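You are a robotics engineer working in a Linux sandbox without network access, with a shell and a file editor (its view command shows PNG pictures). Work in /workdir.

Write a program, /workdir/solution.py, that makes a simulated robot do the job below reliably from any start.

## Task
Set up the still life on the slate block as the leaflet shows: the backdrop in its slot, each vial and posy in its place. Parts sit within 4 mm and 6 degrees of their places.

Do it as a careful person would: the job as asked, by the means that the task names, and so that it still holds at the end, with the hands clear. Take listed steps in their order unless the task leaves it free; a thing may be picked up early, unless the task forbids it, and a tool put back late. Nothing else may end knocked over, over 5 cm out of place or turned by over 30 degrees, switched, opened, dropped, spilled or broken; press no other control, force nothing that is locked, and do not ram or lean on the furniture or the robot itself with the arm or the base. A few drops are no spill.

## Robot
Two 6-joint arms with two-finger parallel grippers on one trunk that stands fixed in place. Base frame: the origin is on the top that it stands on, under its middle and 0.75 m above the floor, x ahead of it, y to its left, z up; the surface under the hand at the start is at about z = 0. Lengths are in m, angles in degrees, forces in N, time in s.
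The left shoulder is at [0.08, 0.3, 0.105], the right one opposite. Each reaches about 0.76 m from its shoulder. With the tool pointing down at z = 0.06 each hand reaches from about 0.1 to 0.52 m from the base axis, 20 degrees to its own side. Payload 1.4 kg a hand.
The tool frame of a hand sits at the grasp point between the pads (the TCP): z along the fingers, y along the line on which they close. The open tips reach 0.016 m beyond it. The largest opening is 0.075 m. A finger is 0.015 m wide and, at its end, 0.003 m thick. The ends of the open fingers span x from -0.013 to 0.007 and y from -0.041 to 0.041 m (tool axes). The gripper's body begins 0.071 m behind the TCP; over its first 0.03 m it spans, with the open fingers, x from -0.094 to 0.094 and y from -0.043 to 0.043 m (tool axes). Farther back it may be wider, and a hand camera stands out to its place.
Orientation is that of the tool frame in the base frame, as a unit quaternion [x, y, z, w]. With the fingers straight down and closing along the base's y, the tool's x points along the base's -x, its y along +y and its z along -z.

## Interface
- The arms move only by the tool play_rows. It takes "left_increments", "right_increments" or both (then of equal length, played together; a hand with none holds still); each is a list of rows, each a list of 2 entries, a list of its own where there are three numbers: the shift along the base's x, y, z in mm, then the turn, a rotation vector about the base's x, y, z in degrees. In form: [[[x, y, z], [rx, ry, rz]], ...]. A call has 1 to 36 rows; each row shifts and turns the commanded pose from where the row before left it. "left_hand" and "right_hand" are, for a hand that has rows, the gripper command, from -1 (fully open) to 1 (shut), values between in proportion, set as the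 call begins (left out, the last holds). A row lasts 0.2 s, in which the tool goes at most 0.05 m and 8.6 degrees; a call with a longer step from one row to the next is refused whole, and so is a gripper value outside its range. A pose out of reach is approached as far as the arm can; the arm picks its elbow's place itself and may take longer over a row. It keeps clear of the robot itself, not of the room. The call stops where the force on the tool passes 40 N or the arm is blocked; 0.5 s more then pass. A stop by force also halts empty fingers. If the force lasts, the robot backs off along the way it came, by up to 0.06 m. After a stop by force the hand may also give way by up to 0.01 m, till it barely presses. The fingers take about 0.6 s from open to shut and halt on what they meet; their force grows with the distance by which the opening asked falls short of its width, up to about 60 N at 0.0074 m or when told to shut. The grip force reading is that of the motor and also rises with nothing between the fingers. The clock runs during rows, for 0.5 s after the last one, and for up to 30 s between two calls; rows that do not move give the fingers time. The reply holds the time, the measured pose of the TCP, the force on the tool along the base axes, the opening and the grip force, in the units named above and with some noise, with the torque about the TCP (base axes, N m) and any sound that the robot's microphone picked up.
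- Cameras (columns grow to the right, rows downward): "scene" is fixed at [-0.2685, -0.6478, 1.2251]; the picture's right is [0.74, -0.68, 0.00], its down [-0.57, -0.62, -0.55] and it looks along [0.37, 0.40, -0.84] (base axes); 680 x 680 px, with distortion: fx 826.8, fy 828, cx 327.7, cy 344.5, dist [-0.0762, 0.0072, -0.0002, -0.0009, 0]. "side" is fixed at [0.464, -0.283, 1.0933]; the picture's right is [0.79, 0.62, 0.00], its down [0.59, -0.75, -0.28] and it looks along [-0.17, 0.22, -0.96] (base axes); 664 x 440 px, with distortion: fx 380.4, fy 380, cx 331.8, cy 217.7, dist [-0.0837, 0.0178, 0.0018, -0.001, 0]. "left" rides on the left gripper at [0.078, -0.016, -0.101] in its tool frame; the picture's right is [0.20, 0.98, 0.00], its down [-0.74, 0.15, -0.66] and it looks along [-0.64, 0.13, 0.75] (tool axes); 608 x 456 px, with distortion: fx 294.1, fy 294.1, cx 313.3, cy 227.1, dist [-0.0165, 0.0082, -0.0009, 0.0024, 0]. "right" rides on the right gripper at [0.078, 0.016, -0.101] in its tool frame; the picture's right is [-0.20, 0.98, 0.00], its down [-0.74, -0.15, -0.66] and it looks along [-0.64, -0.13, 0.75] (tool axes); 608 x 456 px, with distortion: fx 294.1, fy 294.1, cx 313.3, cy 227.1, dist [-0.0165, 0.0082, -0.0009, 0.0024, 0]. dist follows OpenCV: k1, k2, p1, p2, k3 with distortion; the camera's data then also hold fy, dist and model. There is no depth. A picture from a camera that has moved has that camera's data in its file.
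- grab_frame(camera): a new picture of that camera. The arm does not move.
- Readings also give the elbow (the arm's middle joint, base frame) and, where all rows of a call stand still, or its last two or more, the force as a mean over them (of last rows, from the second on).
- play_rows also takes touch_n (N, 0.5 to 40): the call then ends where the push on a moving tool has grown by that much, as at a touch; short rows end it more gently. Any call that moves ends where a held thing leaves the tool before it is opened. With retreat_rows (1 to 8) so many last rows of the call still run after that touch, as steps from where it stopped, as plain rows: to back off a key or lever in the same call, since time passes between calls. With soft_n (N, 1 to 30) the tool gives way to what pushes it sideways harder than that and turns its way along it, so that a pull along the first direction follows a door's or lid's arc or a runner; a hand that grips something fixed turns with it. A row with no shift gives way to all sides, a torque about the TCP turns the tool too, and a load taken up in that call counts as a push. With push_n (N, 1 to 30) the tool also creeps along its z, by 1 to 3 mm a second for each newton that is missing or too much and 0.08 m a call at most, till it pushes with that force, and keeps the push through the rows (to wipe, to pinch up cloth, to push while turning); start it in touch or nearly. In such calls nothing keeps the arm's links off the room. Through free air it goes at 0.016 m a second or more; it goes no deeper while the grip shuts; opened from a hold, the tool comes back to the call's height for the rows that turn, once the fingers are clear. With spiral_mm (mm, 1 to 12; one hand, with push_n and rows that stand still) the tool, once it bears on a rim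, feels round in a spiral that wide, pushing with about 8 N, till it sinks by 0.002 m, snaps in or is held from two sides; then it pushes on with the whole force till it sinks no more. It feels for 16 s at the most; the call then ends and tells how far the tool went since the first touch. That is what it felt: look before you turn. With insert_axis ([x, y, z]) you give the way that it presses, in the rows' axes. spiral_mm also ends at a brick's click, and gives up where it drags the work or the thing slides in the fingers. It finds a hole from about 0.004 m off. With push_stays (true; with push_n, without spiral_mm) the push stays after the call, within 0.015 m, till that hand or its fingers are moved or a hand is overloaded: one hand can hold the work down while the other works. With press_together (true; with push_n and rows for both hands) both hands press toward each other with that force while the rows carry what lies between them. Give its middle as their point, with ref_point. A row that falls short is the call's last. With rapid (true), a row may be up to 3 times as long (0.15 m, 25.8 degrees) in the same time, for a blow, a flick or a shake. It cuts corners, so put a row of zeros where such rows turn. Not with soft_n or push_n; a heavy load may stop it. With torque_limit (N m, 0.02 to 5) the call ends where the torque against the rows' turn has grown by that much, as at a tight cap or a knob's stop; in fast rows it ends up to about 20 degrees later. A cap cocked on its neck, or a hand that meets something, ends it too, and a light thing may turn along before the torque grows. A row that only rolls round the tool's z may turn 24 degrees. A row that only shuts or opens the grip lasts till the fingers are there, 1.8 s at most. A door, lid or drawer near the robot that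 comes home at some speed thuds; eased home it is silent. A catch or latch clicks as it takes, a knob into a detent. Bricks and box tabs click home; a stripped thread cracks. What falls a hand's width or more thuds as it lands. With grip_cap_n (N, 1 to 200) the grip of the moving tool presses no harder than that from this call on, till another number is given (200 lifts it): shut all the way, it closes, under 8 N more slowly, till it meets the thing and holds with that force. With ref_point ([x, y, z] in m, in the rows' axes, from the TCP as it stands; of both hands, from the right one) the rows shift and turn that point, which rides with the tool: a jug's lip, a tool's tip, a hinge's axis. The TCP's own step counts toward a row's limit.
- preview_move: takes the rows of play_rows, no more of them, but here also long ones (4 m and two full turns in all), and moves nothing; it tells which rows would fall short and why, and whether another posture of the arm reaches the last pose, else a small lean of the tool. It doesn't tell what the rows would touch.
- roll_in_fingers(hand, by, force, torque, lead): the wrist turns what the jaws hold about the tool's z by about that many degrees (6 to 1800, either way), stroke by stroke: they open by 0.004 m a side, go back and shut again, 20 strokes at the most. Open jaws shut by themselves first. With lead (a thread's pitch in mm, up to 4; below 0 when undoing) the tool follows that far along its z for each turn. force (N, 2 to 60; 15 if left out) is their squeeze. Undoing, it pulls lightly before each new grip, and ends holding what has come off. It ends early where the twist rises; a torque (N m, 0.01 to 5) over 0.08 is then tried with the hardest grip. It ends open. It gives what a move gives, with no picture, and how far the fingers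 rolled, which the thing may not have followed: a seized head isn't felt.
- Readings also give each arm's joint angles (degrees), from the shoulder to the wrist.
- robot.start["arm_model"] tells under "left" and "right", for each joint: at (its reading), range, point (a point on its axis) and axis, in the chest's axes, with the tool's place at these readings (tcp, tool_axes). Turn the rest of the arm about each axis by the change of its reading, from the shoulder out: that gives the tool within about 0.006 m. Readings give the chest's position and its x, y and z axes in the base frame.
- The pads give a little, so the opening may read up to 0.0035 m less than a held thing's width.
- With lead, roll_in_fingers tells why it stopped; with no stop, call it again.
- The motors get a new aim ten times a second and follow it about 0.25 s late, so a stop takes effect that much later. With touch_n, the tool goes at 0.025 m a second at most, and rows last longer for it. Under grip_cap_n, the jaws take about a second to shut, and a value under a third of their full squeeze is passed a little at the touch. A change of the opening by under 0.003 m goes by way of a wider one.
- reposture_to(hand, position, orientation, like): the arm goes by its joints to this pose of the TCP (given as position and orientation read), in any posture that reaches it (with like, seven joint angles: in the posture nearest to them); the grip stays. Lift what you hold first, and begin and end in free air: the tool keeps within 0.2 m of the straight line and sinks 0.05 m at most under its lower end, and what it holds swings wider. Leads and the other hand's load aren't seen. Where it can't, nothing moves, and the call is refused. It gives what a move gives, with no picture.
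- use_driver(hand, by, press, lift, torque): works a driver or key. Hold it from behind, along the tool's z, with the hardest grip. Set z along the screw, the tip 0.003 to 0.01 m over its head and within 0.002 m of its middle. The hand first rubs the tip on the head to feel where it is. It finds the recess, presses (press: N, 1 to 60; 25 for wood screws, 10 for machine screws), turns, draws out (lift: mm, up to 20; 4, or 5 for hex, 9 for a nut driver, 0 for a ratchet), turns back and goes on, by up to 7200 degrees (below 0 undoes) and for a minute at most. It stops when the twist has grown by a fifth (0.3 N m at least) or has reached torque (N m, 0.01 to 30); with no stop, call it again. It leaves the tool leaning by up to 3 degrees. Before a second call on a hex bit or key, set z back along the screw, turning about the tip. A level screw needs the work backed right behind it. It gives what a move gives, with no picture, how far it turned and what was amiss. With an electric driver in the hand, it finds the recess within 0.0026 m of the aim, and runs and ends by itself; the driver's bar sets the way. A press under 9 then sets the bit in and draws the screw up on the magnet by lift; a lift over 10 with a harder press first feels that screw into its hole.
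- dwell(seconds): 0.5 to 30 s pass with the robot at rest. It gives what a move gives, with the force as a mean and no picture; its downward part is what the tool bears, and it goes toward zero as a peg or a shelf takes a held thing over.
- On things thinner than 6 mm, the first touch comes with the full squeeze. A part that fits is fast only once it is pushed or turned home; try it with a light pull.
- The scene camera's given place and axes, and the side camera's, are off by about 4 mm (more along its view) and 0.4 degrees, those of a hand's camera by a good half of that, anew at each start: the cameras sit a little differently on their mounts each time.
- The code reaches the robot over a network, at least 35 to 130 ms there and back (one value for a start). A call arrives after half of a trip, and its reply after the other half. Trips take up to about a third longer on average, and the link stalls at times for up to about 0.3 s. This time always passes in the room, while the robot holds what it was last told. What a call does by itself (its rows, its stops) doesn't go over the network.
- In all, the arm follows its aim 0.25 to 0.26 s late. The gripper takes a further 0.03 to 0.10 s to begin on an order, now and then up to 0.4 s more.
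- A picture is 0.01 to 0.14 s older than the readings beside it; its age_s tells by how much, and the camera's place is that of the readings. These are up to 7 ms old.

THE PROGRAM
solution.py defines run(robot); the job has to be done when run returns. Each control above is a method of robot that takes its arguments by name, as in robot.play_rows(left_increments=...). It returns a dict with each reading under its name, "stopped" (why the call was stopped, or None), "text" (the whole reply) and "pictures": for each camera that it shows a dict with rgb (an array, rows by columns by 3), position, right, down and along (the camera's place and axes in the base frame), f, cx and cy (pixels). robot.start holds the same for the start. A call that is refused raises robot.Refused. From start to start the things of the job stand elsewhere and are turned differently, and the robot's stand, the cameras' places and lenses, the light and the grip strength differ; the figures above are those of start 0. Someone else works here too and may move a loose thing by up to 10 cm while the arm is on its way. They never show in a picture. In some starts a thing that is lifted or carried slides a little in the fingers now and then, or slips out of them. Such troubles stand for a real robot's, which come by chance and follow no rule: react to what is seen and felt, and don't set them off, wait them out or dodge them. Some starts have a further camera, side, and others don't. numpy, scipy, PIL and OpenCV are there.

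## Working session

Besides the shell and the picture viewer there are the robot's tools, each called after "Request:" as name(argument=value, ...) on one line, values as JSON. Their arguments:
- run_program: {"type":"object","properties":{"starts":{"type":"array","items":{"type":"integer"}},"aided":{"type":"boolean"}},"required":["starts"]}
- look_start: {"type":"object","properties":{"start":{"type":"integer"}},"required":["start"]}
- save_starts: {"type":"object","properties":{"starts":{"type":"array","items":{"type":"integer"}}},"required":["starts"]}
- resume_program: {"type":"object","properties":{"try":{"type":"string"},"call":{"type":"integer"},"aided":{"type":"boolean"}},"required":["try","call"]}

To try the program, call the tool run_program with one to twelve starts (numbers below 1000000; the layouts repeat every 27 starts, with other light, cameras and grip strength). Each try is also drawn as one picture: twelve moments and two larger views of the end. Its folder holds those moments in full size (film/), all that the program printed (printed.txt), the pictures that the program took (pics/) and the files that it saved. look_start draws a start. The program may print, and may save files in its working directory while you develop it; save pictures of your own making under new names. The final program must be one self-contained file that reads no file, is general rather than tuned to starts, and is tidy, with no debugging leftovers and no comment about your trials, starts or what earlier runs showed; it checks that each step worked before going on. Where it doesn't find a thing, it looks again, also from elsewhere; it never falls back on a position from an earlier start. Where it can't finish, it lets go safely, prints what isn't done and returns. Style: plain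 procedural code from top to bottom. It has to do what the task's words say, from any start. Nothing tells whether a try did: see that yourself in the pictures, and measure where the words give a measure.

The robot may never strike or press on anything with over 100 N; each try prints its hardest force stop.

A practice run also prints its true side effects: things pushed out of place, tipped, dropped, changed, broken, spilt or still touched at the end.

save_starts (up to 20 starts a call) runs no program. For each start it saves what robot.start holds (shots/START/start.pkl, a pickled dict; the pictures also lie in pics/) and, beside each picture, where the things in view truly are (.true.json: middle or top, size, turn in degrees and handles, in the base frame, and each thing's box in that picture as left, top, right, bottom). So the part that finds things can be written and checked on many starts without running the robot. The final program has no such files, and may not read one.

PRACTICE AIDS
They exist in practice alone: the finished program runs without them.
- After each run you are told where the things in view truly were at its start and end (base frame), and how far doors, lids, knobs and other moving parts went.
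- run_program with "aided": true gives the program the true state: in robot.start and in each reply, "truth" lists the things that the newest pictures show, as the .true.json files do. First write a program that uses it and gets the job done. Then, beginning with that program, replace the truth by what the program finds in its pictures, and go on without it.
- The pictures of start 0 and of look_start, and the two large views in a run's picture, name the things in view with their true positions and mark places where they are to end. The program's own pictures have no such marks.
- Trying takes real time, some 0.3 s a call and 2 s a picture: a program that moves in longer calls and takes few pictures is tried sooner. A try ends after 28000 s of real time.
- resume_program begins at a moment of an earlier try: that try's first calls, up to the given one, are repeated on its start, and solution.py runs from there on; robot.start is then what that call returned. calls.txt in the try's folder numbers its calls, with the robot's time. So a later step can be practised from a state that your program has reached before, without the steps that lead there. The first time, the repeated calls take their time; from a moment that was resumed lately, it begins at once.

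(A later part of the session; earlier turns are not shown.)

```bash
cd /workdir && wc -l src/*.py && cat src/h_hand.py
```

```text
   143 src/a_kin.py
    40 src/b_cam.py
   186 src/c_room.py
   447 src/d_see.py
   285 src/e_plan.py
   237 src/f_move.py
   405 src/g_map.py
   451 src/h_hand.py
   174 src/i_run.py
  2368 total
from g_map import *
# ---------------------------------------------------------------- taking, passing and setting down

# How a part may lie off its grip, in the tool's axes: held firmly, after a little slide, and after a long one.
FIRM_DOUBT = np.array([0.0015, 0.001, 0.0015, 0.012, 0.018, 0.012])
SLID_DOUBTS = ((0.008, 0.001, 0.008, 0.012, 0.1, 0.012), (0.02, 0.0015, 0.02, 0.015, 0.25, 0.015))
SQUEEZE = {"board": 200, "vial": 200, "posy": 12}
SEATED_HEIGHT = {"board": (-0.003, 0.0055), "vial": (-0.004, 0.007), "posy": (-0.009, 0.011)}
WELL_PLACED = {"board": (0.003, 0.0018, 0.004), "vial": (0.003, 0.003, 0.004), "posy": (0.003, 0.003, 0.01)}
MOST_BALANCINGS = 8


def squared(grip):
    """The grip as the shut fingers make it: the part midway between them and square to them."""
    grip = flat_frame(0, 0, np.pi / 2 - yaw_of(grip[:3, 1])) @ grip
    return frame(about(1, -np.arctan2(grip[0, 2], -grip[2, 2])) @ np.diag([-1.0, 1, -1]), grip[:3, 3] * [1, 0, 1])


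def exit_of(choice):
    """The move, in the tool's frame, that frees the open fingers."""
    return inverse(choice["parts"][0] @ choice["grip"]) @ choice["away"]


def barely_held(job, hand):
    """Whether a posy has slipped to the very edge of the pads."""
    return hand in job["held"] and job["held"][hand][0] in POSIES and job["width"][hand] < 0.0035


def approach(job, hand, pose):
    """Brings the tool to a pose, looking shortly before it whether all things are still where they were."""
    goal, room = joints_for(hand, pose)
    check(room > -0.02, f"the {hand} arm doesn't reach that far")
    postures = clear_way(job, hand, goal, 0.035)
    far = postures[np.linalg.norm((tool_pose(hand, postures) - pose)[:, :3, 3], axis=1) > 0.075]
    if len(far):
        travel(job, hand, far[-1])
        check(not barely_held(job, hand), f"the {hand} hand has nearly lost its hold")
        glance(job, [hand] + job["fixed"])
    travel(job, hand, goal)


def shut(job, hand, name):
    set_fingers(job, hand, THICKNESS[kind_of(name)] + 0.005, 1)
    set_fingers(job, hand, 0.0, 4, grip_cap_n=SQUEEZE[kind_of(name)])
    if job["width"][hand] > THICKNESS[kind_of(name)]:
        set_fingers(job, hand, 0.0, 4)


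def reach_and_grip(job, name, choice):
    hand, planned = choice["hand"], job["world"][name]
    set_fingers(job, hand, OPENING[kind_of(name)], 1)
    approach(job, hand, choice["away"])
    glance(job, [hand] + job["fixed"])
    change = job["world"][name] @ inverse(planned)
    target = change @ choice["parts"][0] @ choice["grip"]
    if np.linalg.norm((tool_of(job, hand) - change @ choice["away"])[:3, 3]) > 0.004:
        settle(job, hand, change @ choice["away"], 0.003)
    job["exit"][hand] = OPENING[kind_of(name)], exit_of(choice)
    check(not glide(job, hand, target), f"the {hand} hand was stopped on its way to the {title_of(name)}")
    settle(job, hand, target, 0.002, 1.2)
    check(np.linalg.norm((tool_of(job, hand) - target)[:3, 3]) < 0.008, f"the {hand} hand doesn't get to the {title_of(name)}")
    shut(job, hand, name)
    log("  gripped", name, "change", mm(target, choice["parts"][0] @ choice["grip"]), "width", job["width"][hand], "miss", mm(tool_of(job, hand), target))  # DEV
    job["held"][hand] = name, squared(inverse(job["world"][name]) @ tool_of(job, hand))
    job["done"].discard(name)
    job["grip known"], job["grip shown"] = name not in POSIES, False
    carry_along(job, hand)


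def release(job, hand, leave):
    kind = kind_of(job["held"].pop(hand)[0])
    job["exit"][hand] = LETTING_GO[kind], leave
    set_fingers(job, hand, THICKNESS[kind] + 0.003, 15 if kind == "posy" else 5)
    set_fingers(job, hand, LETTING_GO[kind], 4)


def withdraw(job, hand):
    check(not glide(job, hand, tool_of(job, hand) @ job["exit"][hand][1]), f"the {hand} hand was stopped as it withdrew")
    del job["exit"][hand]


def measure_grip(job, hand, wanted):
    """Sees how the part now lies in the fingers; it counts as held firmly unless the pictures tell against that."""
    name, grip = job["held"][hand]
    for doubt in SLID_DOUBTS:
        expect(job, name, tool_of(job, hand) @ inverse(squared(grip)), doubt, squared(grip))
        verdict = inspect(job, name, 0 * UP, wanted)
        blur = np.sqrt(np.diag(job["spread"])[job["spots"][name]["index"]])
        log("  measured", name, verdict, "in tool", job["value"][job["spots"][name]["index"]] * MM, "sd", blur * MM, "firm" if within(job, name, FIRM_DOUBT) else "SLID", "true err", true_error(job, name))  # DEV
        if verdict > 0:
            firm, sharp = within(job, name, FIRM_DOUBT), blur[4] < 0.025 if name in POSIES else blur[:3].max() < 0.002
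            job["grip known"] = sharp or (firm and job["grip known"])
            if firm or (name == "board" and job["grip shown"] and not sharp):
                narrow(job, name, FIRM_DOUBT)
                log("    firm", job["value"][job["spots"][name]["index"]] * MM, "true err", true_error(job, name))  # DEV
            job["held"][hand] = name, inverse(job["world"][name]) @ tool_of(job, hand)
            return verdict
    carry_along(job, hand)
    return verdict


def watch(job, hand):
    along_pads = tool_of(job, hand)[:3, 0:3:2]
    view_closely(job, job["held"][hand][0], along_pads @ along_pads.T)


def hold_out(job, hand):
    """Brings a held part out into the open."""
    name, grip = job["held"][hand]
    park(job, OTHER[hand])
    yaw, lean = RANDOM.uniform(-1, 1, (2, 4000)) * [[np.pi], [0.6]]
    poses = frame(about(2, yaw) @ about(1, lean), RANDOM.uniform((0.15, -0.25, 0.06), (0.5, 0.25, 0.3), (4000, 3)))
    q, room = joints_for(hand, poses @ grip)
    q, poses = q[room > 0.08], poses[room > 0.08]
    if len(q):
        gaps = clearance(hand, q, obstacles_for(job, hand, [name], 0.035), job["width"][hand], load_of(name, grip), 0.07)
        if gaps.max() > 0.03:
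            travel(job, hand, q[np.argmax(gaps - 0.08 * abs(poses[:, 1, 3]))])


def show(job, hand):
    """Shows a held part to the other hand's camera, to see how it lies in the fingers."""
    hold_out(job, hand)
    watch(job, hand)
    job["grip shown"] = False
    if (measure_grip(job, hand, 0.0015) < 0 or barely_held(job, hand)) and job["held"][hand][0] != "board":
        lay_aside(job, hand)
    job["grip shown"] = True


def lay_aside(job, hand):
    """Lets a part go as low as can be over a free spot, however it lies in the fingers; it has to be found anew."""
    name, grip = job["held"][hand]
    yaw, lean, roll = RANDOM.uniform(-1, 1, (3, 12000)) * [[np.pi], [1.3], [np.pi if name == "board" else 0.4]]
    tools = frame(about(2, yaw) @ about(1, np.pi + lean) @ about(2, roll), RANDOM.uniform((0.1, -0.5, 0), (0.5, 0.3, 0), (12000, 3)))
    load, leave = np.vstack([load_of(name, grip), (0, 0, 0, 0.02)]), frame(position=-0.08 * UP)
    tools = shifted(tools, np.outer(0.006 - (tools[:, 2, :3] @ load[:, :3].T - load[:, 3]).min(1), UP))
    room = room_score(hand, *joints_for(hand, np.stack([tools, tools @ leave])), obstacles_for(job, hand, [name]), 0.03)
    check(room.max() > TIGHT, f"there is no room to lay the {title_of(name)} down")
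    parts = tools[room > TIGHT] @ inverse(grip)
    part = parts[np.argmax(np.minimum(elbow_room(job, name, parts), 0.08) - parts[:, 2] @ np.r_[middle_of(name), 1])]
    log("LAY ASIDE", name, part[:3, 3] * 1000, part[:3, 2])  # DEV
    travel(job, hand, joints_for(hand, part @ grip @ leave)[0])
    set_fingers(job, hand, 0.0, grip_cap_n=SQUEEZE[kind_of(name)] / 2)
    glide(job, hand, part @ grip, 0.005)
    release(job, hand, leave)
    withdraw(job, hand)


def hand_over(job, giver):
    name, grip = job["held"][giver]
    plan = plan_handover(job, giver, name, squared(grip))
    log("HANDOVER", round(plan["score"], 3), gs(plan.get("grip", grip)))  # DEV
    check(plan["score"] > TIGHT, f"the {name} can't be passed to the other hand")
    travel(job, giver, joints_for(giver, plan["parts"][0] @ grip)[0])
    check(measure_grip(job, giver, 0.004) > 0, f"the {name} isn't seen in the {giver} hand")
    change = job["world"][name] @ inverse(plan["parts"][0])
    reach_and_grip(job, name, dict(plan, parts=change @ plan["parts"], away=change @ plan["away"]))
    release(job, giver, inverse(grip) @ shifted(grip, plan["leave"]))
    withdraw(job, giver)
    park(job, giver)


def put_down(job, hand, pose):
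    name, grip = job["held"][hand]
    choice = rate(job, hand, name, pose, grip[None])[0]
    check(choice["score"] > 0, f"the {title_of(name)} can't be put down there")
    approach(job, hand, choice["parts"][1] @ grip)
    measure_grip(job, hand, 0.004)
    grip = job["held"][hand][1]
    poses = np.array([*choice["parts"] @ grip, choice["parts"][0] @ grip @ exit_of(choice)])
    check(joints_for(hand, poses)[1].min() > -0.01, f"the {title_of(name)} has slid too far in the fingers")
    settle(job, hand, shifted(choice["parts"][0], (0.026 if name == "board" else 0.012) * UP) @ grip, 0.003)
    glide(job, hand, shifted(choice["parts"][0], -0.001 * UP) @ grip, 0.003)
    log("  down", mm(job["world"][name], choice["parts"][0]), "true err", true_error(job, name))  # DEV
    release(job, hand, exit_of(choice))
    withdraw(job, hand)
    expect(job, name, pose)
    confirm(job, name)


def confirm(job, name):
    """Looks closely whether a loose thing is where it is taken to be; if not, it counts as lost."""
    if name in job["spots"] and inspect(job, name, middle_of(name), 0.002) < 1:
        del job["spots"][name]
        check(False, f"the {title_of(name)} isn't seen where it should be")
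    if name in VIALS and name in job["spots"] and not stands(job["world"][name]):
        tell_ends(job, name)
    log("  confirmed", name, "true err", true_error(job, name))  # DEV


def tell_ends(job, name):
    """Looks along a fallen vial, to see which of its ends is the mouth."""
    vote = 0
    for _ in range(5):
        axis = job["world"][name][:3, 2]
        cameras = view_closely(job, name, np.eye(3) - np.outer(axis, axis)) + job["fixed"]
        glance(job, cameras, name)
        pose, blockers = job["world"][name], blockers_for(job, [name])
        vote += sum(mouth_vote(view, name, pose, blockers) - mouth_vote(view, name, end_for_end(name, pose), blockers)
                    for view in job["views"][-len(cameras):])
        log("  ENDS", name, vote, [(view["name"], round(mouth_vote(view, name, pose, blockers), 1), round(mouth_vote(view, name, end_for_end(name, pose), blockers), 1)) for view in job["views"][-len(cameras):]])  # DEV
        if vote < -6:
            expect(job, name, end_for_end(name, pose))
            vote = 0
        if vote > 12:
            break


# ---------------------------------------------------------------- setting a part in

# A part enters its opening edge first. An entry holds the opening's pose, that edge in the part's frame, and axes
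# whose x and y point toward it. A step holds its rows; the edge's offset from the opening (x, y, z in mm); the part's
# lean toward x and y (degrees); and the push on the edge (x, y, z in N).

def course(job, hand, entry, steps):
    """Row by row through the steps: the tool's poses, the leading edge's places and the pushes on it."""
    mouth, edge, axes = entry
    steps = np.array(steps, float)
    rows = np.array([np.interp(np.arange(1, steps[:, 0].sum() + 1), steps[:, 0].cumsum(), column) for column in steps.T[1:]]).T
    edges = mouth @ frame(turn(np.cross(UP, np.radians(rows[:, 3:6]) * [1, 1, 0] @ axes)), edge + 0.001 * rows[:, :3] @ axes)
    return edges @ frame(position=-edge) @ job["held"][hand][1], edges[:, :3, 3], rows[:, 5:] @ axes @ mouth[:3, :3].T


def lead(job, hand, entry, steps):
    """Bears the held part through the steps, and tells the offset at which its leading edge ends."""
    mouth, edge, axes = entry
    bear(job, hand, *course(job, hand, entry, steps))
    offset = 1000 * axes @ (apply(inverse(mouth) @ job["world"][job["held"][hand][0]], edge) - edge)
    DEV.setdefault("led", []).append(offset.round(1))  # DEV
    return offset


def poise(job, hand, mouth, start, leans):
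    """Holds the part just over its opening, by an entry and one of the leans that leave the arm room."""
    name, options = job["held"][hand][0], []
    obstacles = obstacles_for(job, hand, [name])
    for lean in 8 * leans:
        if name == "board":
            axes = np.diag([*RANDOM.choice((-1, 1), 2), 1.0])
            entry = mouth, np.array([BOARD_HALF, BOARD_THICK / 2, 0]) @ axes, axes
        else:
            axes = about(2, RANDOM.uniform(0, 2 * np.pi))
            entry = mouth, THICKNESS[kind_of(name)] / 2 * axes[0], axes
        poses, edges, _ = course(job, hand, entry, [(1, *start, *lean, 0, 0, 0), (1, 0, 0, -8, *lean, 0, 0, 0)])
        room = room_score(hand, *joints_for(hand, poses), obstacles, job["width"][hand])
        options.append((min(room, 0.008) * (1 - 0.15 * leans.index(lean)), entry, lean, poses[0], edges[0]))
    room, entry, lean, pose, edge = max(options, key=lambda option: option[0])
    check(room > 0, f"there is no room to offer the {title_of(name)} to its place")
    glide(job, hand, pose)
    settle(job, hand, pose, 0.002, 1.2, apply(inverse(pose), edge))
    DEV["led"] = [lean, np.sign(apply(job["held"][hand][1], (-.044, 0, -.166))[0] * entry[1][0]), (1000 * entry[2] @ (apply(inverse(mouth) @ job["world"][name], entry[1]) - entry[1])).round(1)]  # DEV
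    return entry, lean


def rubbing(depth, lean, down, around):
    """Steps that press the edge down and push it round in a growing spiral."""
    return [(1, 0, 0, -depth, *lean, *around * (0.3 + 0.03 * k) * (about(2, k * np.pi / 4)[:2, 0] + [lean[0] / 30, 0]), -down)
            for k in range(24)]


def offer_board(job, hand, mouth):
    """Lands a corner beside the slot, creeps it in, slides it to the slot's end and levels the board."""
    entry, lean = poise(job, hand, mouth, (-6, -2, 5), [(4, 9), (4, 6), (4, 2), (2.5, 2)])
    offset = lead(job, hand, entry, [(0, -6, -2, 5, *lean, 0, 0, 0), (4, -6, -2, -1, *lean, 0, 0, 0), (4, -6, -2, -3, *lean, 0, 0, -1.5)])
    for push in (0.5, 1, 1.5, 2.1, 2.8):
        if offset[2] > -3.5 and offset[1] < 4:
            offset = lead(job, hand, entry, [(0, -6, 0, -3, *lean, 0, 0, -1.5), (3, -6, 0, -3, *lean, 0, push, -1.5),
                                             (3, -6, 0, -3, *lean, 0, push, -1.5), (2, -6, 0, -4, *lean, 0, 0, -1.5),
                                             (4, -6, 0, -4, *lean, 0, 0, -1.5)])
    tilted = lean[0], 0
    offset = lead(job, hand, entry, [(0, -6, 0, -4, *lean, 0, 0, -1.5), (7, -6, 0, -7, *tilted, 0, 0, -1.2), (3, -5, 0, -8, *tilted, 0, 0, -0.8)])
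    if offset[2] < -3.5 and abs(offset[1]) < 6:
        lead(job, hand, entry, [(0, -5, 0, -8, *tilted, 0, 0, -0.6), (7, 3, 0, -9, *tilted, 0.6, 0, -0.4),
                                (10, 2, 0, -10, 1, 0, 0.6, 0, 0), (5, 1, 0, -14, 0, 0, 0.3, 0, 0), (3, 0, 0, -14, 0, 0, 0, 0, 0)])


def offer_vial(job, hand, mouth):
    """Dips the foot's edge into the hole, rubs till it is centred and rights the vial."""
    entry, lean = poise(job, hand, mouth, (-1.2, 0, 5), [(8, 0), (5, 0), (1, 0)])
    offset = lead(job, hand, entry, [(0, -1.2, 0, 5, *lean, 0, 0, 0), (4, -1.2, 0, -1, *lean, 0, 0, 0), (4, -1.2, 0, -3, *lean, 0, 0, -2.6)])
    if offset[2] > -6:
        lead(job, hand, entry, rubbing(3, lean, 2.6, 1.9))
    offset = lead(job, hand, entry, [(0, 0, 0, -3, *lean, 0.7, 0, -2.6), (10, 0, 0, -8, 0, 0, 0.7, 0, -2.6), (3, 0, 0, -12, 0, 0, 0, 0, -1)])
    if offset[2] > -8:
        lead(job, hand, entry, rubbing(5, (0, 0), 2.6, 2.2) + [(4, 0, 0, -12, 0, 0, 0, 0, -1)])


def offer_posy(job, hand, mouth):
    """Lowers the stem's end lightly into the vial, feeling round for the mouth if it lands on the rim."""
    entry, lean = poise(job, hand, mouth, (0, 0, 6), [(4, 0), (2, 0), (0, 0)])
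    offset = lead(job, hand, entry, [(0, 0, 0, 6, *lean, 0, 0, 0), (5, 0, 0, -1, *lean, 0, 0, 0), (6, 1, 0, -5, *lean, 0, 0, -0.4)])
    if offset[2] > -4:
        lead(job, hand, entry, rubbing(3, lean, 0.8, 0.6))
    lead(job, hand, entry, [(0, 1, 0, -5, *lean, 0, 0, -0.4), (9, 0, 0, -12, 0, 0, 0, 0, 0), (3, 0, 0, -12, 0, 0, 0, 0, 0)])


def entered(job, name, mouth):
    foot = apply(inverse(mouth), job["world"][name][:3, 3])
    return foot[2] < -0.0065 and np.hypot(*foot[:2]) < 0.007


def lower(job, hand, poses, leave):
    """Lowers a part that has entered its opening through these poses, and lets it go at rest."""
    name, grip = job["held"][hand]
    steps, end = [job["world"][name], *poses], poses[-1]
    line = np.concatenate([blend(a, b, int(np.linalg.norm((a - b)[:3, 3]) / 0.003) + 2) for a, b in zip(steps, steps[1:])] + [[end] * 4])
    bear(job, hand, line @ grip, line[:, :3, 3], -UP * (name not in POSIES))
    if name not in POSIES and job["world"][name][2, 3] > end[2, 3] + 0.003:
        lead(job, hand, (end, 0 * UP, np.eye(3)), rubbing(0, (0, 0), 2.5, 1)[8:] + [(4, 0, 0, 0, 0, 0, 0, 0, -1)])
    log("  deep", (six_of(inverse(end) @ job["world"][name]) * MM).round(1))  # DEV
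    least, most = SEATED_HEIGHT[kind_of(name)]
    check(least * (1 + job["grip shown"]) < job["world"][name][2, 3] - end[2, 3] < most,
          f"the {title_of(name)} doesn't come to rest on its seat")
    if name == "board":
        balance(job, hand, end, leave)
    else:
        settle(job, hand, end @ grip, 0.01, 1.1)
        log("  rest", (six_of(inverse(end) @ job["world"][name]) * MM).round(1), "true off", true_offset(name))  # DEV
        release(job, hand, leave)
    withdraw(job, hand)
    review(job, name)


def balance(job, hand, end, leave):
    """Opens the fingers softly round the seated board, and grips it anew for as long as it topples against the slot's side."""
    name, grip = job["held"][hand]
    for again in range(MOST_BALANCINGS):
        if again:
            settle(job, hand, end @ grip, 0.01, 1.1)
            shut(job, hand, name)
            job["held"][hand] = name, shifted(grip, (inverse(end) @ tool_of(job, hand) - grip)[:3, 3] * [1, 0, 1])
        settle(job, hand, shifted(end, 0.0015 * UP) @ job["held"][hand][1], 0.0015, 1.1)
        set_fingers(job, hand, 0.0, 3, grip_cap_n=4)
        release(job, hand, leave)
        expect(job, name, end, HOME_DOUBT[name])
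        verdicts = [look(job, camera)[name] for camera in job["fixed"] + [hand]]
        del job["spots"][name]
        log("  BALANCE", verdicts, (1000 * off_place(job, name) @ job["world"]["block"][:3, :3]).round(1), "true", true_offset(name))  # DEV
        if sum(verdicts) > 0 and abs(off_place(job, name) @ end[:3, 1]) < 0.4 * BOARD_THICK:
            return


def set_in(job, hand, choice):
    """Sets the held part into its place, unless it lies so differently in the fingers that a new plan is needed."""
    name, grip = job["held"][hand]
    above = choice["parts"][-1]
    mouth = above @ frame(position=-HOVER * UP)
    higher = shifted(above, np.outer((0.022, 0.015, 0.008, 0), UP)) @ grip
    room = room_score(hand, *joints_for(hand, higher[None]), obstacles_for(job, hand, [name]), job["width"][hand])
    approach(job, hand, higher[np.minimum(room, 0.008).argmax()])
    watch(job, hand)
    for wanted in (0.0035, 0.0035, 0.002):
        known = measure_grip(job, hand, wanted) >= 0 and job["grip known"]
        save(job, name)  # DEV
        if barely_held(job, hand) or not (known or job["grip shown"]):
            return show(job, hand)
        if np.linalg.norm(six_of(inverse(grip) @ job["held"][hand][1]) * [1, 1, 1, 0.06, 0.06, 0.06]) > 0.008:
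            return None
        {"board": offer_board, "vial": offer_vial, "posy": offer_posy}[kind_of(name)](job, hand, mouth)
        log("OFFER", name, int(entered(job, name, mouth)), *DEV["led"], "true off", true_offset(name))  # DEV
        inside = entered(job, name, mouth)
        if inside and name in POSIES:  # it may as well have gone down beside the vial
            inside = measure_grip(job, hand, 0.01) >= 0 and entered(job, name, shifted(mouth, 0.003 * UP))
        if inside:
            return lower(job, hand, choice["parts"][-2::-1], exit_of(choice))
        rise(job, hand, above[2, 3] - job["world"][name][2, 3])
    return check(False, f"the {title_of(name)} doesn't go into its place")


def rise(job, hand, height):
    name = job["held"][hand][0]
    check(not glide(job, hand, shifted(tool_of(job, hand), height * UP), 0.005), f"the {title_of(name)} doesn't come free")


def crookedness(job, name):
    """How far a part is off its place, where 1 is as far as it may be left."""
    return np.linalg.norm(off_place(job, name) @ job["world"]["block"][:3, :3] / WELL_PLACED[kind_of(name)])


def review(job, name):
    """Measures how a part stands in its place; it is done only if it is seen there."""
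    job["done"].discard(name)
    expect(job, name, place_of(name, job["world"]["block"]), SEATED_DOUBT[kind_of(name)])
    try:
        verdict = inspect(job, name, middle_of(name), 0.001 if name in ("board", "pink") else 0.002)
        for _ in range(2):
            if 0.7 < crookedness(job, name) < 1.7:
                log("  doubtful", name, (1000 * off_place(job, name) @ job["world"]["block"][:3, :3]).round(1))  # DEV
                verdict += glance(job, view_closely(job, name, doubt_at(job, name, middle_of(name))), name)
        log("  wide", name, job["value"][job["spots"][name]["index"]] * MM, within(job, name, HOME_DOUBT[kind_of(name)]))  # DEV
        if within(job, name, HOME_DOUBT[kind_of(name)]):
            narrow(job, name, HOME_DOUBT[kind_of(name)])
    finally:
        del job["spots"][name]
    log("REVIEW", name, verdict, (1000 * off_place(job, name) @ job["world"]["block"][:3, :3]).round(1), "true", true_offset(name))  # DEV
    check(verdict > 0, f"the {title_of(name)} isn't seen in its place")
    job["done"].add(name)


def upright(job, name, pose):
    """The pose in a part's place that is turned like this one."""
    place = place_of(name, job["world"]["block"])
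    spin = yaw_of((inverse(place) @ pose)[:3, 0])
    return place @ flat_frame(0, 0, np.pi * round(spin / np.pi) if name == "board" else spin)


def straighten(job, name):
    """Grips a part that leans or stands high in its place, and sets it down again, upright."""
    grips, dislike = grips_of(name)
    halfway = blend(job["world"][name], upright(job, name, job["world"][name]), 2)[0]
    choices = [choice for hand in HANDS for choice in rate(parked(job), hand, name, halfway, grips)]
    room = [joints_for(choice["hand"], upright(job, name, choice["parts"][0]) @ choice["grip"] @ [np.eye(4), exit_of(choice)])[1].min()
            if choice["score"] > 0 else -1 for choice in choices]
    scores = np.minimum(scores_of(choices), TIGHT + 0.2 * np.array(room))
    merit = np.minimum(scores, ROOMY) + np.tile(0.03 * grips[:, 2, 3] - dislike, 2)
    needed = 0.005 if scores.max() > 0.005 or crookedness(job, name) < 1.2 else 0.001
    best = np.argmax((scores > needed) + merit * RANDOM.uniform(0.85, 1, len(merit)))
    job["straightened"][name] += 1
    log("STRAIGHTEN", name, round(scores[best], 3), choices[best].get("hand"), gs(choices[best].get("grip", grips[0])))  # DEV
    if scores[best] > needed:
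        hand = choices[best]["hand"]
        park(job, OTHER[hand])
        reach_and_grip(job, name, choices[best])
        lower(job, hand, [upright(job, name, job["world"][name])], exit_of(choices[best]))


def bring(job, name):
    """Brings a part to its place, or to where it can be taken by a better grip."""
    score, choice, spot = plan_transfer(parked(job), name)
    hand = next(iter(job["held"]), None) or choice.get("hand")
    if score <= 0 and job["held"] and name != "board":
        return lay_aside(job, hand)
    check(score > 0, f"no grip brings the {title_of(name)} to its place")
    log("PLAN", name, round(score, 3), hand, "held" if job["held"] else gs(choice["grip"]), None if spot is None else spot[:3, 3])  # DEV
    park(job, OTHER[hand])
    if not job["held"]:
        reach_and_grip(job, name, choice)
        if name == "board":
            job["world"]["holder"] = holder_of(job["world"][name])
        rise(job, hand, 0.03)
    if spot is not None:
        return put_down(job, hand, spot)
    for passes in range(4):
        choice = rate(parked(job), hand, name, place_of(name, job["world"]["block"]), job["held"][hand][1][None], True)[0]
        if choice["score"] > 0.4 * score or name != "board" or passes == 3:
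            break
        hand_over(job, hand)
        hand = OTHER[hand]
    check(choice["score"] > 0, f"the {title_of(name)} can't be set in with this grip")
    return set_in(job, hand, choice)
```

```bash
cd /workdir && cat src/i_run.py && cat build.py
```

```text
from h_hand import *
# ---------------------------------------------------------------- the job

STEPS = (("board",), VIALS, POSIES)
MOST_STRAIGHTENINGS, MOST_MISHAPS, MOST_ROUNDS = 7, 10, 90


def lost_things(job):
    known = {*job["spots"], *job["done"], *(name for name, _ in job["held"].values())}
    return [name for name in THINGS if name not in known]


def find_lost(job, views):
    """Searches these views for what has been moved or has fallen; tells whether everything is known again."""
    table, rest = job["world"]["table"], solids("rest", job["world"]["rest"])
    for name in lost_things(job):
        if name == "block":
            more = [(job["world"][name], None), (find_near(views, name, job["world"][name])[0], None)]
        else:
            more = [(place_of(name, job["world"]["block"]), SEATED_DOUBT[kind_of(name)])]
        if name in COLUMN:
            more += [(pose, None) for pose in find_fallen(views, name, table)
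                     if name in VIALS or in_sight(pose[:3, 3], apply(pose, POSY_HEAD * UP), rest)]
        if find(job, name, views, more):
            log("FOUND", name, job["world"][name][:3, 3] * 1000, job["world"][name][:3, 2], "true err", true_error(job, name))  # DEV
            if name == "block":
                job["world"].update({part: place_of(part, job["world"][name]) for part in job["done"]})
            elif np.linalg.norm(off_place(job, name)) < 0.015:
                del job["spots"][name]
                job["done"].add(name)
            job["unconfirmed"].add(name)
    return not lost_things(job)


def follow_bystanders(job):
    """Notes where the leaflet and the stem rest are now, should the newest pictures show them moved."""
    views = list({view["name"]: view for view in job["views"]}.values())
    for name in ("leaflet", "rest"):
        (old_score,), (in_view,) = match(views, name, job["world"][name][None], 0.008)
        if in_view > 0.8 and old_score < 0.1:
            pose, score = find_near(views, name, job["world"][name])
            log("  BYSTANDER", name, round(score, 2), round(old_score, 2), mm(pose, job["world"][name])[[0, 1, 5]])  # DEV
            if score > old_score + 0.25:
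                job["world"][name] = pose


def look_for_lost(job):
    cameras = job["fixed"] + list(HANDS)
    if lost_things(job):
        glance(job, cameras)
    return find_lost(job, job["views"][-len(cameras):])


def hunt(job):
    """Looks from other sides: where a lost thing was, where it seems to be now, and all over the table."""
    first, name = job["views"][-1]["number"], lost_things(job)[0]
    job["world"]["unseen"] = frame(position=-0.14 * UP * (name in COLUMN))
    try:
        for near in [job["world"][name][:3, 3]] * 2 + [None] * 2:
            look_around(job, job["hunches"].pop(lost_things(job)[0], near))
            if find_lost(job, [view for view in job["views"] if view["number"] > first]):
                break
    finally:
        del job["world"]["unseen"]


def back_off(job, hand):
    """Lifts a held part clear, or takes an empty hand away from what it was at and parks it."""
    if hand in job["held"]:
        name, grip = job["held"][hand]
        for _ in range(4):
            gap = clearance(hand, job["q"][hand], obstacles_for(job, hand, [name]), job["width"][hand], load_of(name, grip))[0]
            if gap < 0 and joints_for(hand, shifted(tool_of(job, hand), 0.025 * UP))[1] > -0.02:
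                rise(job, hand, 0.025)
        return
    if hand in job["exit"]:
        width, leave = job["exit"].pop(hand)
        set_fingers(job, hand, width)
        q, room = joints_for(hand, tool_of(job, hand) @ leave)
        if room > -0.05 and clearance(hand, q, obstacles_for(job, hand, lost_things(job)), width)[0] > -0.003:
            glide(job, hand, tool_of(job, hand) @ leave)
    park(job, hand)


def drop_lost_holds(job):
    job["held"] = {hand: hold for hand, hold in job["held"].items() if holding(job, hand)}


def recover(job):
    """After a trouble: gets the hands clear and finds again, also from elsewhere, what is not where it was."""
    take_readings(job, job["robot"].dwell(seconds=1.5))
    drop_lost_holds(job)
    job["hunches"].clear()
    look_for_lost(job)
    for hand in sorted(HANDS, key=lambda hand: hand in job["exit"]):
        back_off(job, hand)
    if not look_for_lost(job):
        for hand in job["held"]:
            hold_out(job, hand)
        hunt(job)
    check(not lost_things(job), "not found: " + ", ".join(map(title_of, lost_things(job))))
    while job["unconfirmed"]:
        confirm(job, job["unconfirmed"].pop())
    for hand in list(job["held"]):
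        show(job, hand)


def crooked_parts(job):
    return [name for name in THINGS
            if name in job["done"] and job["straightened"][name] < MOST_STRAIGHTENINGS and crookedness(job, name) > 1]


def work_on(job):
    """Does the next piece of the job; tells whether nothing is left to do."""
    check(not lost_things(job), "to be found again: " + ", ".join(map(title_of, lost_things(job))))
    waiting = next(filter(None, ([name for name in names if name not in job["done"]] for names in STEPS)), [])
    if not job["calibrated"]:
        calibrate(job)
    elif job["held"]:
        bring(job, next(iter(job["held"].values()))[0])
    elif crooked_parts(job):
        straighten(job, crooked_parts(job)[0])
    elif waiting:
        follow_bystanders(job)
        bring(job, next_part(parked(job), waiting) if len(waiting) > 1 else waiting[0])
    else:
        for hand in HANDS:
            park(job, hand)
        for name in ("board",) + POSIES:
            review(job, name)
        return not crooked_parts(job)
    if waiting and set(waiting) <= set(VIALS) & job["done"]:
        review(job, "board")
    return False


def put_away(job):
    """Puts down whatever is still held, and parks the hands."""
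    drop_lost_holds(job)
    for hand in sorted(HANDS, key=lambda hand: hand in job["exit"]):
        back_off(job, hand)
        if hand in job["held"]:
            lay_aside(job, hand)
            park(job, hand)


def attempt(job, action):
    """Runs an action; gives its result and the trouble that ended it, if any."""
    try:
        return action(job), None
    except Exception as trouble:
        log("TROUBLE", trouble, [f.name for f in traceback.extract_tb(trouble.__traceback__)][1:-1], "" if isinstance(trouble, RuntimeError) else "BUG " + traceback.format_exc()); save(job, "trouble")  # DEV
        print(trouble)
        return None, trouble


def run(robot):
    robot = Wrap(robot)  # DEV
    job = begin(robot)
    trouble = attempt(job, survey)[1]
    most_done = 0
    for _ in range(MOST_ROUNDS if not lost_things(job) else 0):
        trouble = trouble and attempt(job, recover)[1]
        finished, trouble = (False, trouble) if trouble else attempt(job, work_on)
        job["mishaps"] = 0 if len(job["done"]) > most_done else job["mishaps"] + bool(trouble)
        most_done = max(most_done, len(job["done"]))
        if finished or job["mishaps"] > MOST_MISHAPS:
            break
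    for _ in range(3):
        if not attempt(job, put_away)[1]:
            break
    missing = [title_of(name) for name in THINGS[1:] if name not in job["done"] or np.hypot(*off_place(job, name)[:2]) > 0.004]
    print("Not in its place: " + ", ".join(missing) if missing else "The still life is set up.")
    log("END", *[(name, true_offset(name)) for name in THINGS[1:]]); save(job, "end")  # DEV
import glob,re,sys
parts=[]
for f in sorted(glob.glob('/workdir/src/[a-z]_*.py')):
    s=re.sub(r'^from [a-z]_\w+ import \*\n','',open(f).read(),flags=re.M)
    if len(sys.argv)==1: s=re.sub(r'^.*# DEV\n','',s,flags=re.M)
    parts.append(s.strip('\n'))
for f in sys.argv[1:]: parts.append(open(f).read())
open('/workdir/solution.py','w').write('\n\n\n'.join(parts)+'\n')
compile(open('/workdir/solution.py').read(),'solution.py','exec')
```

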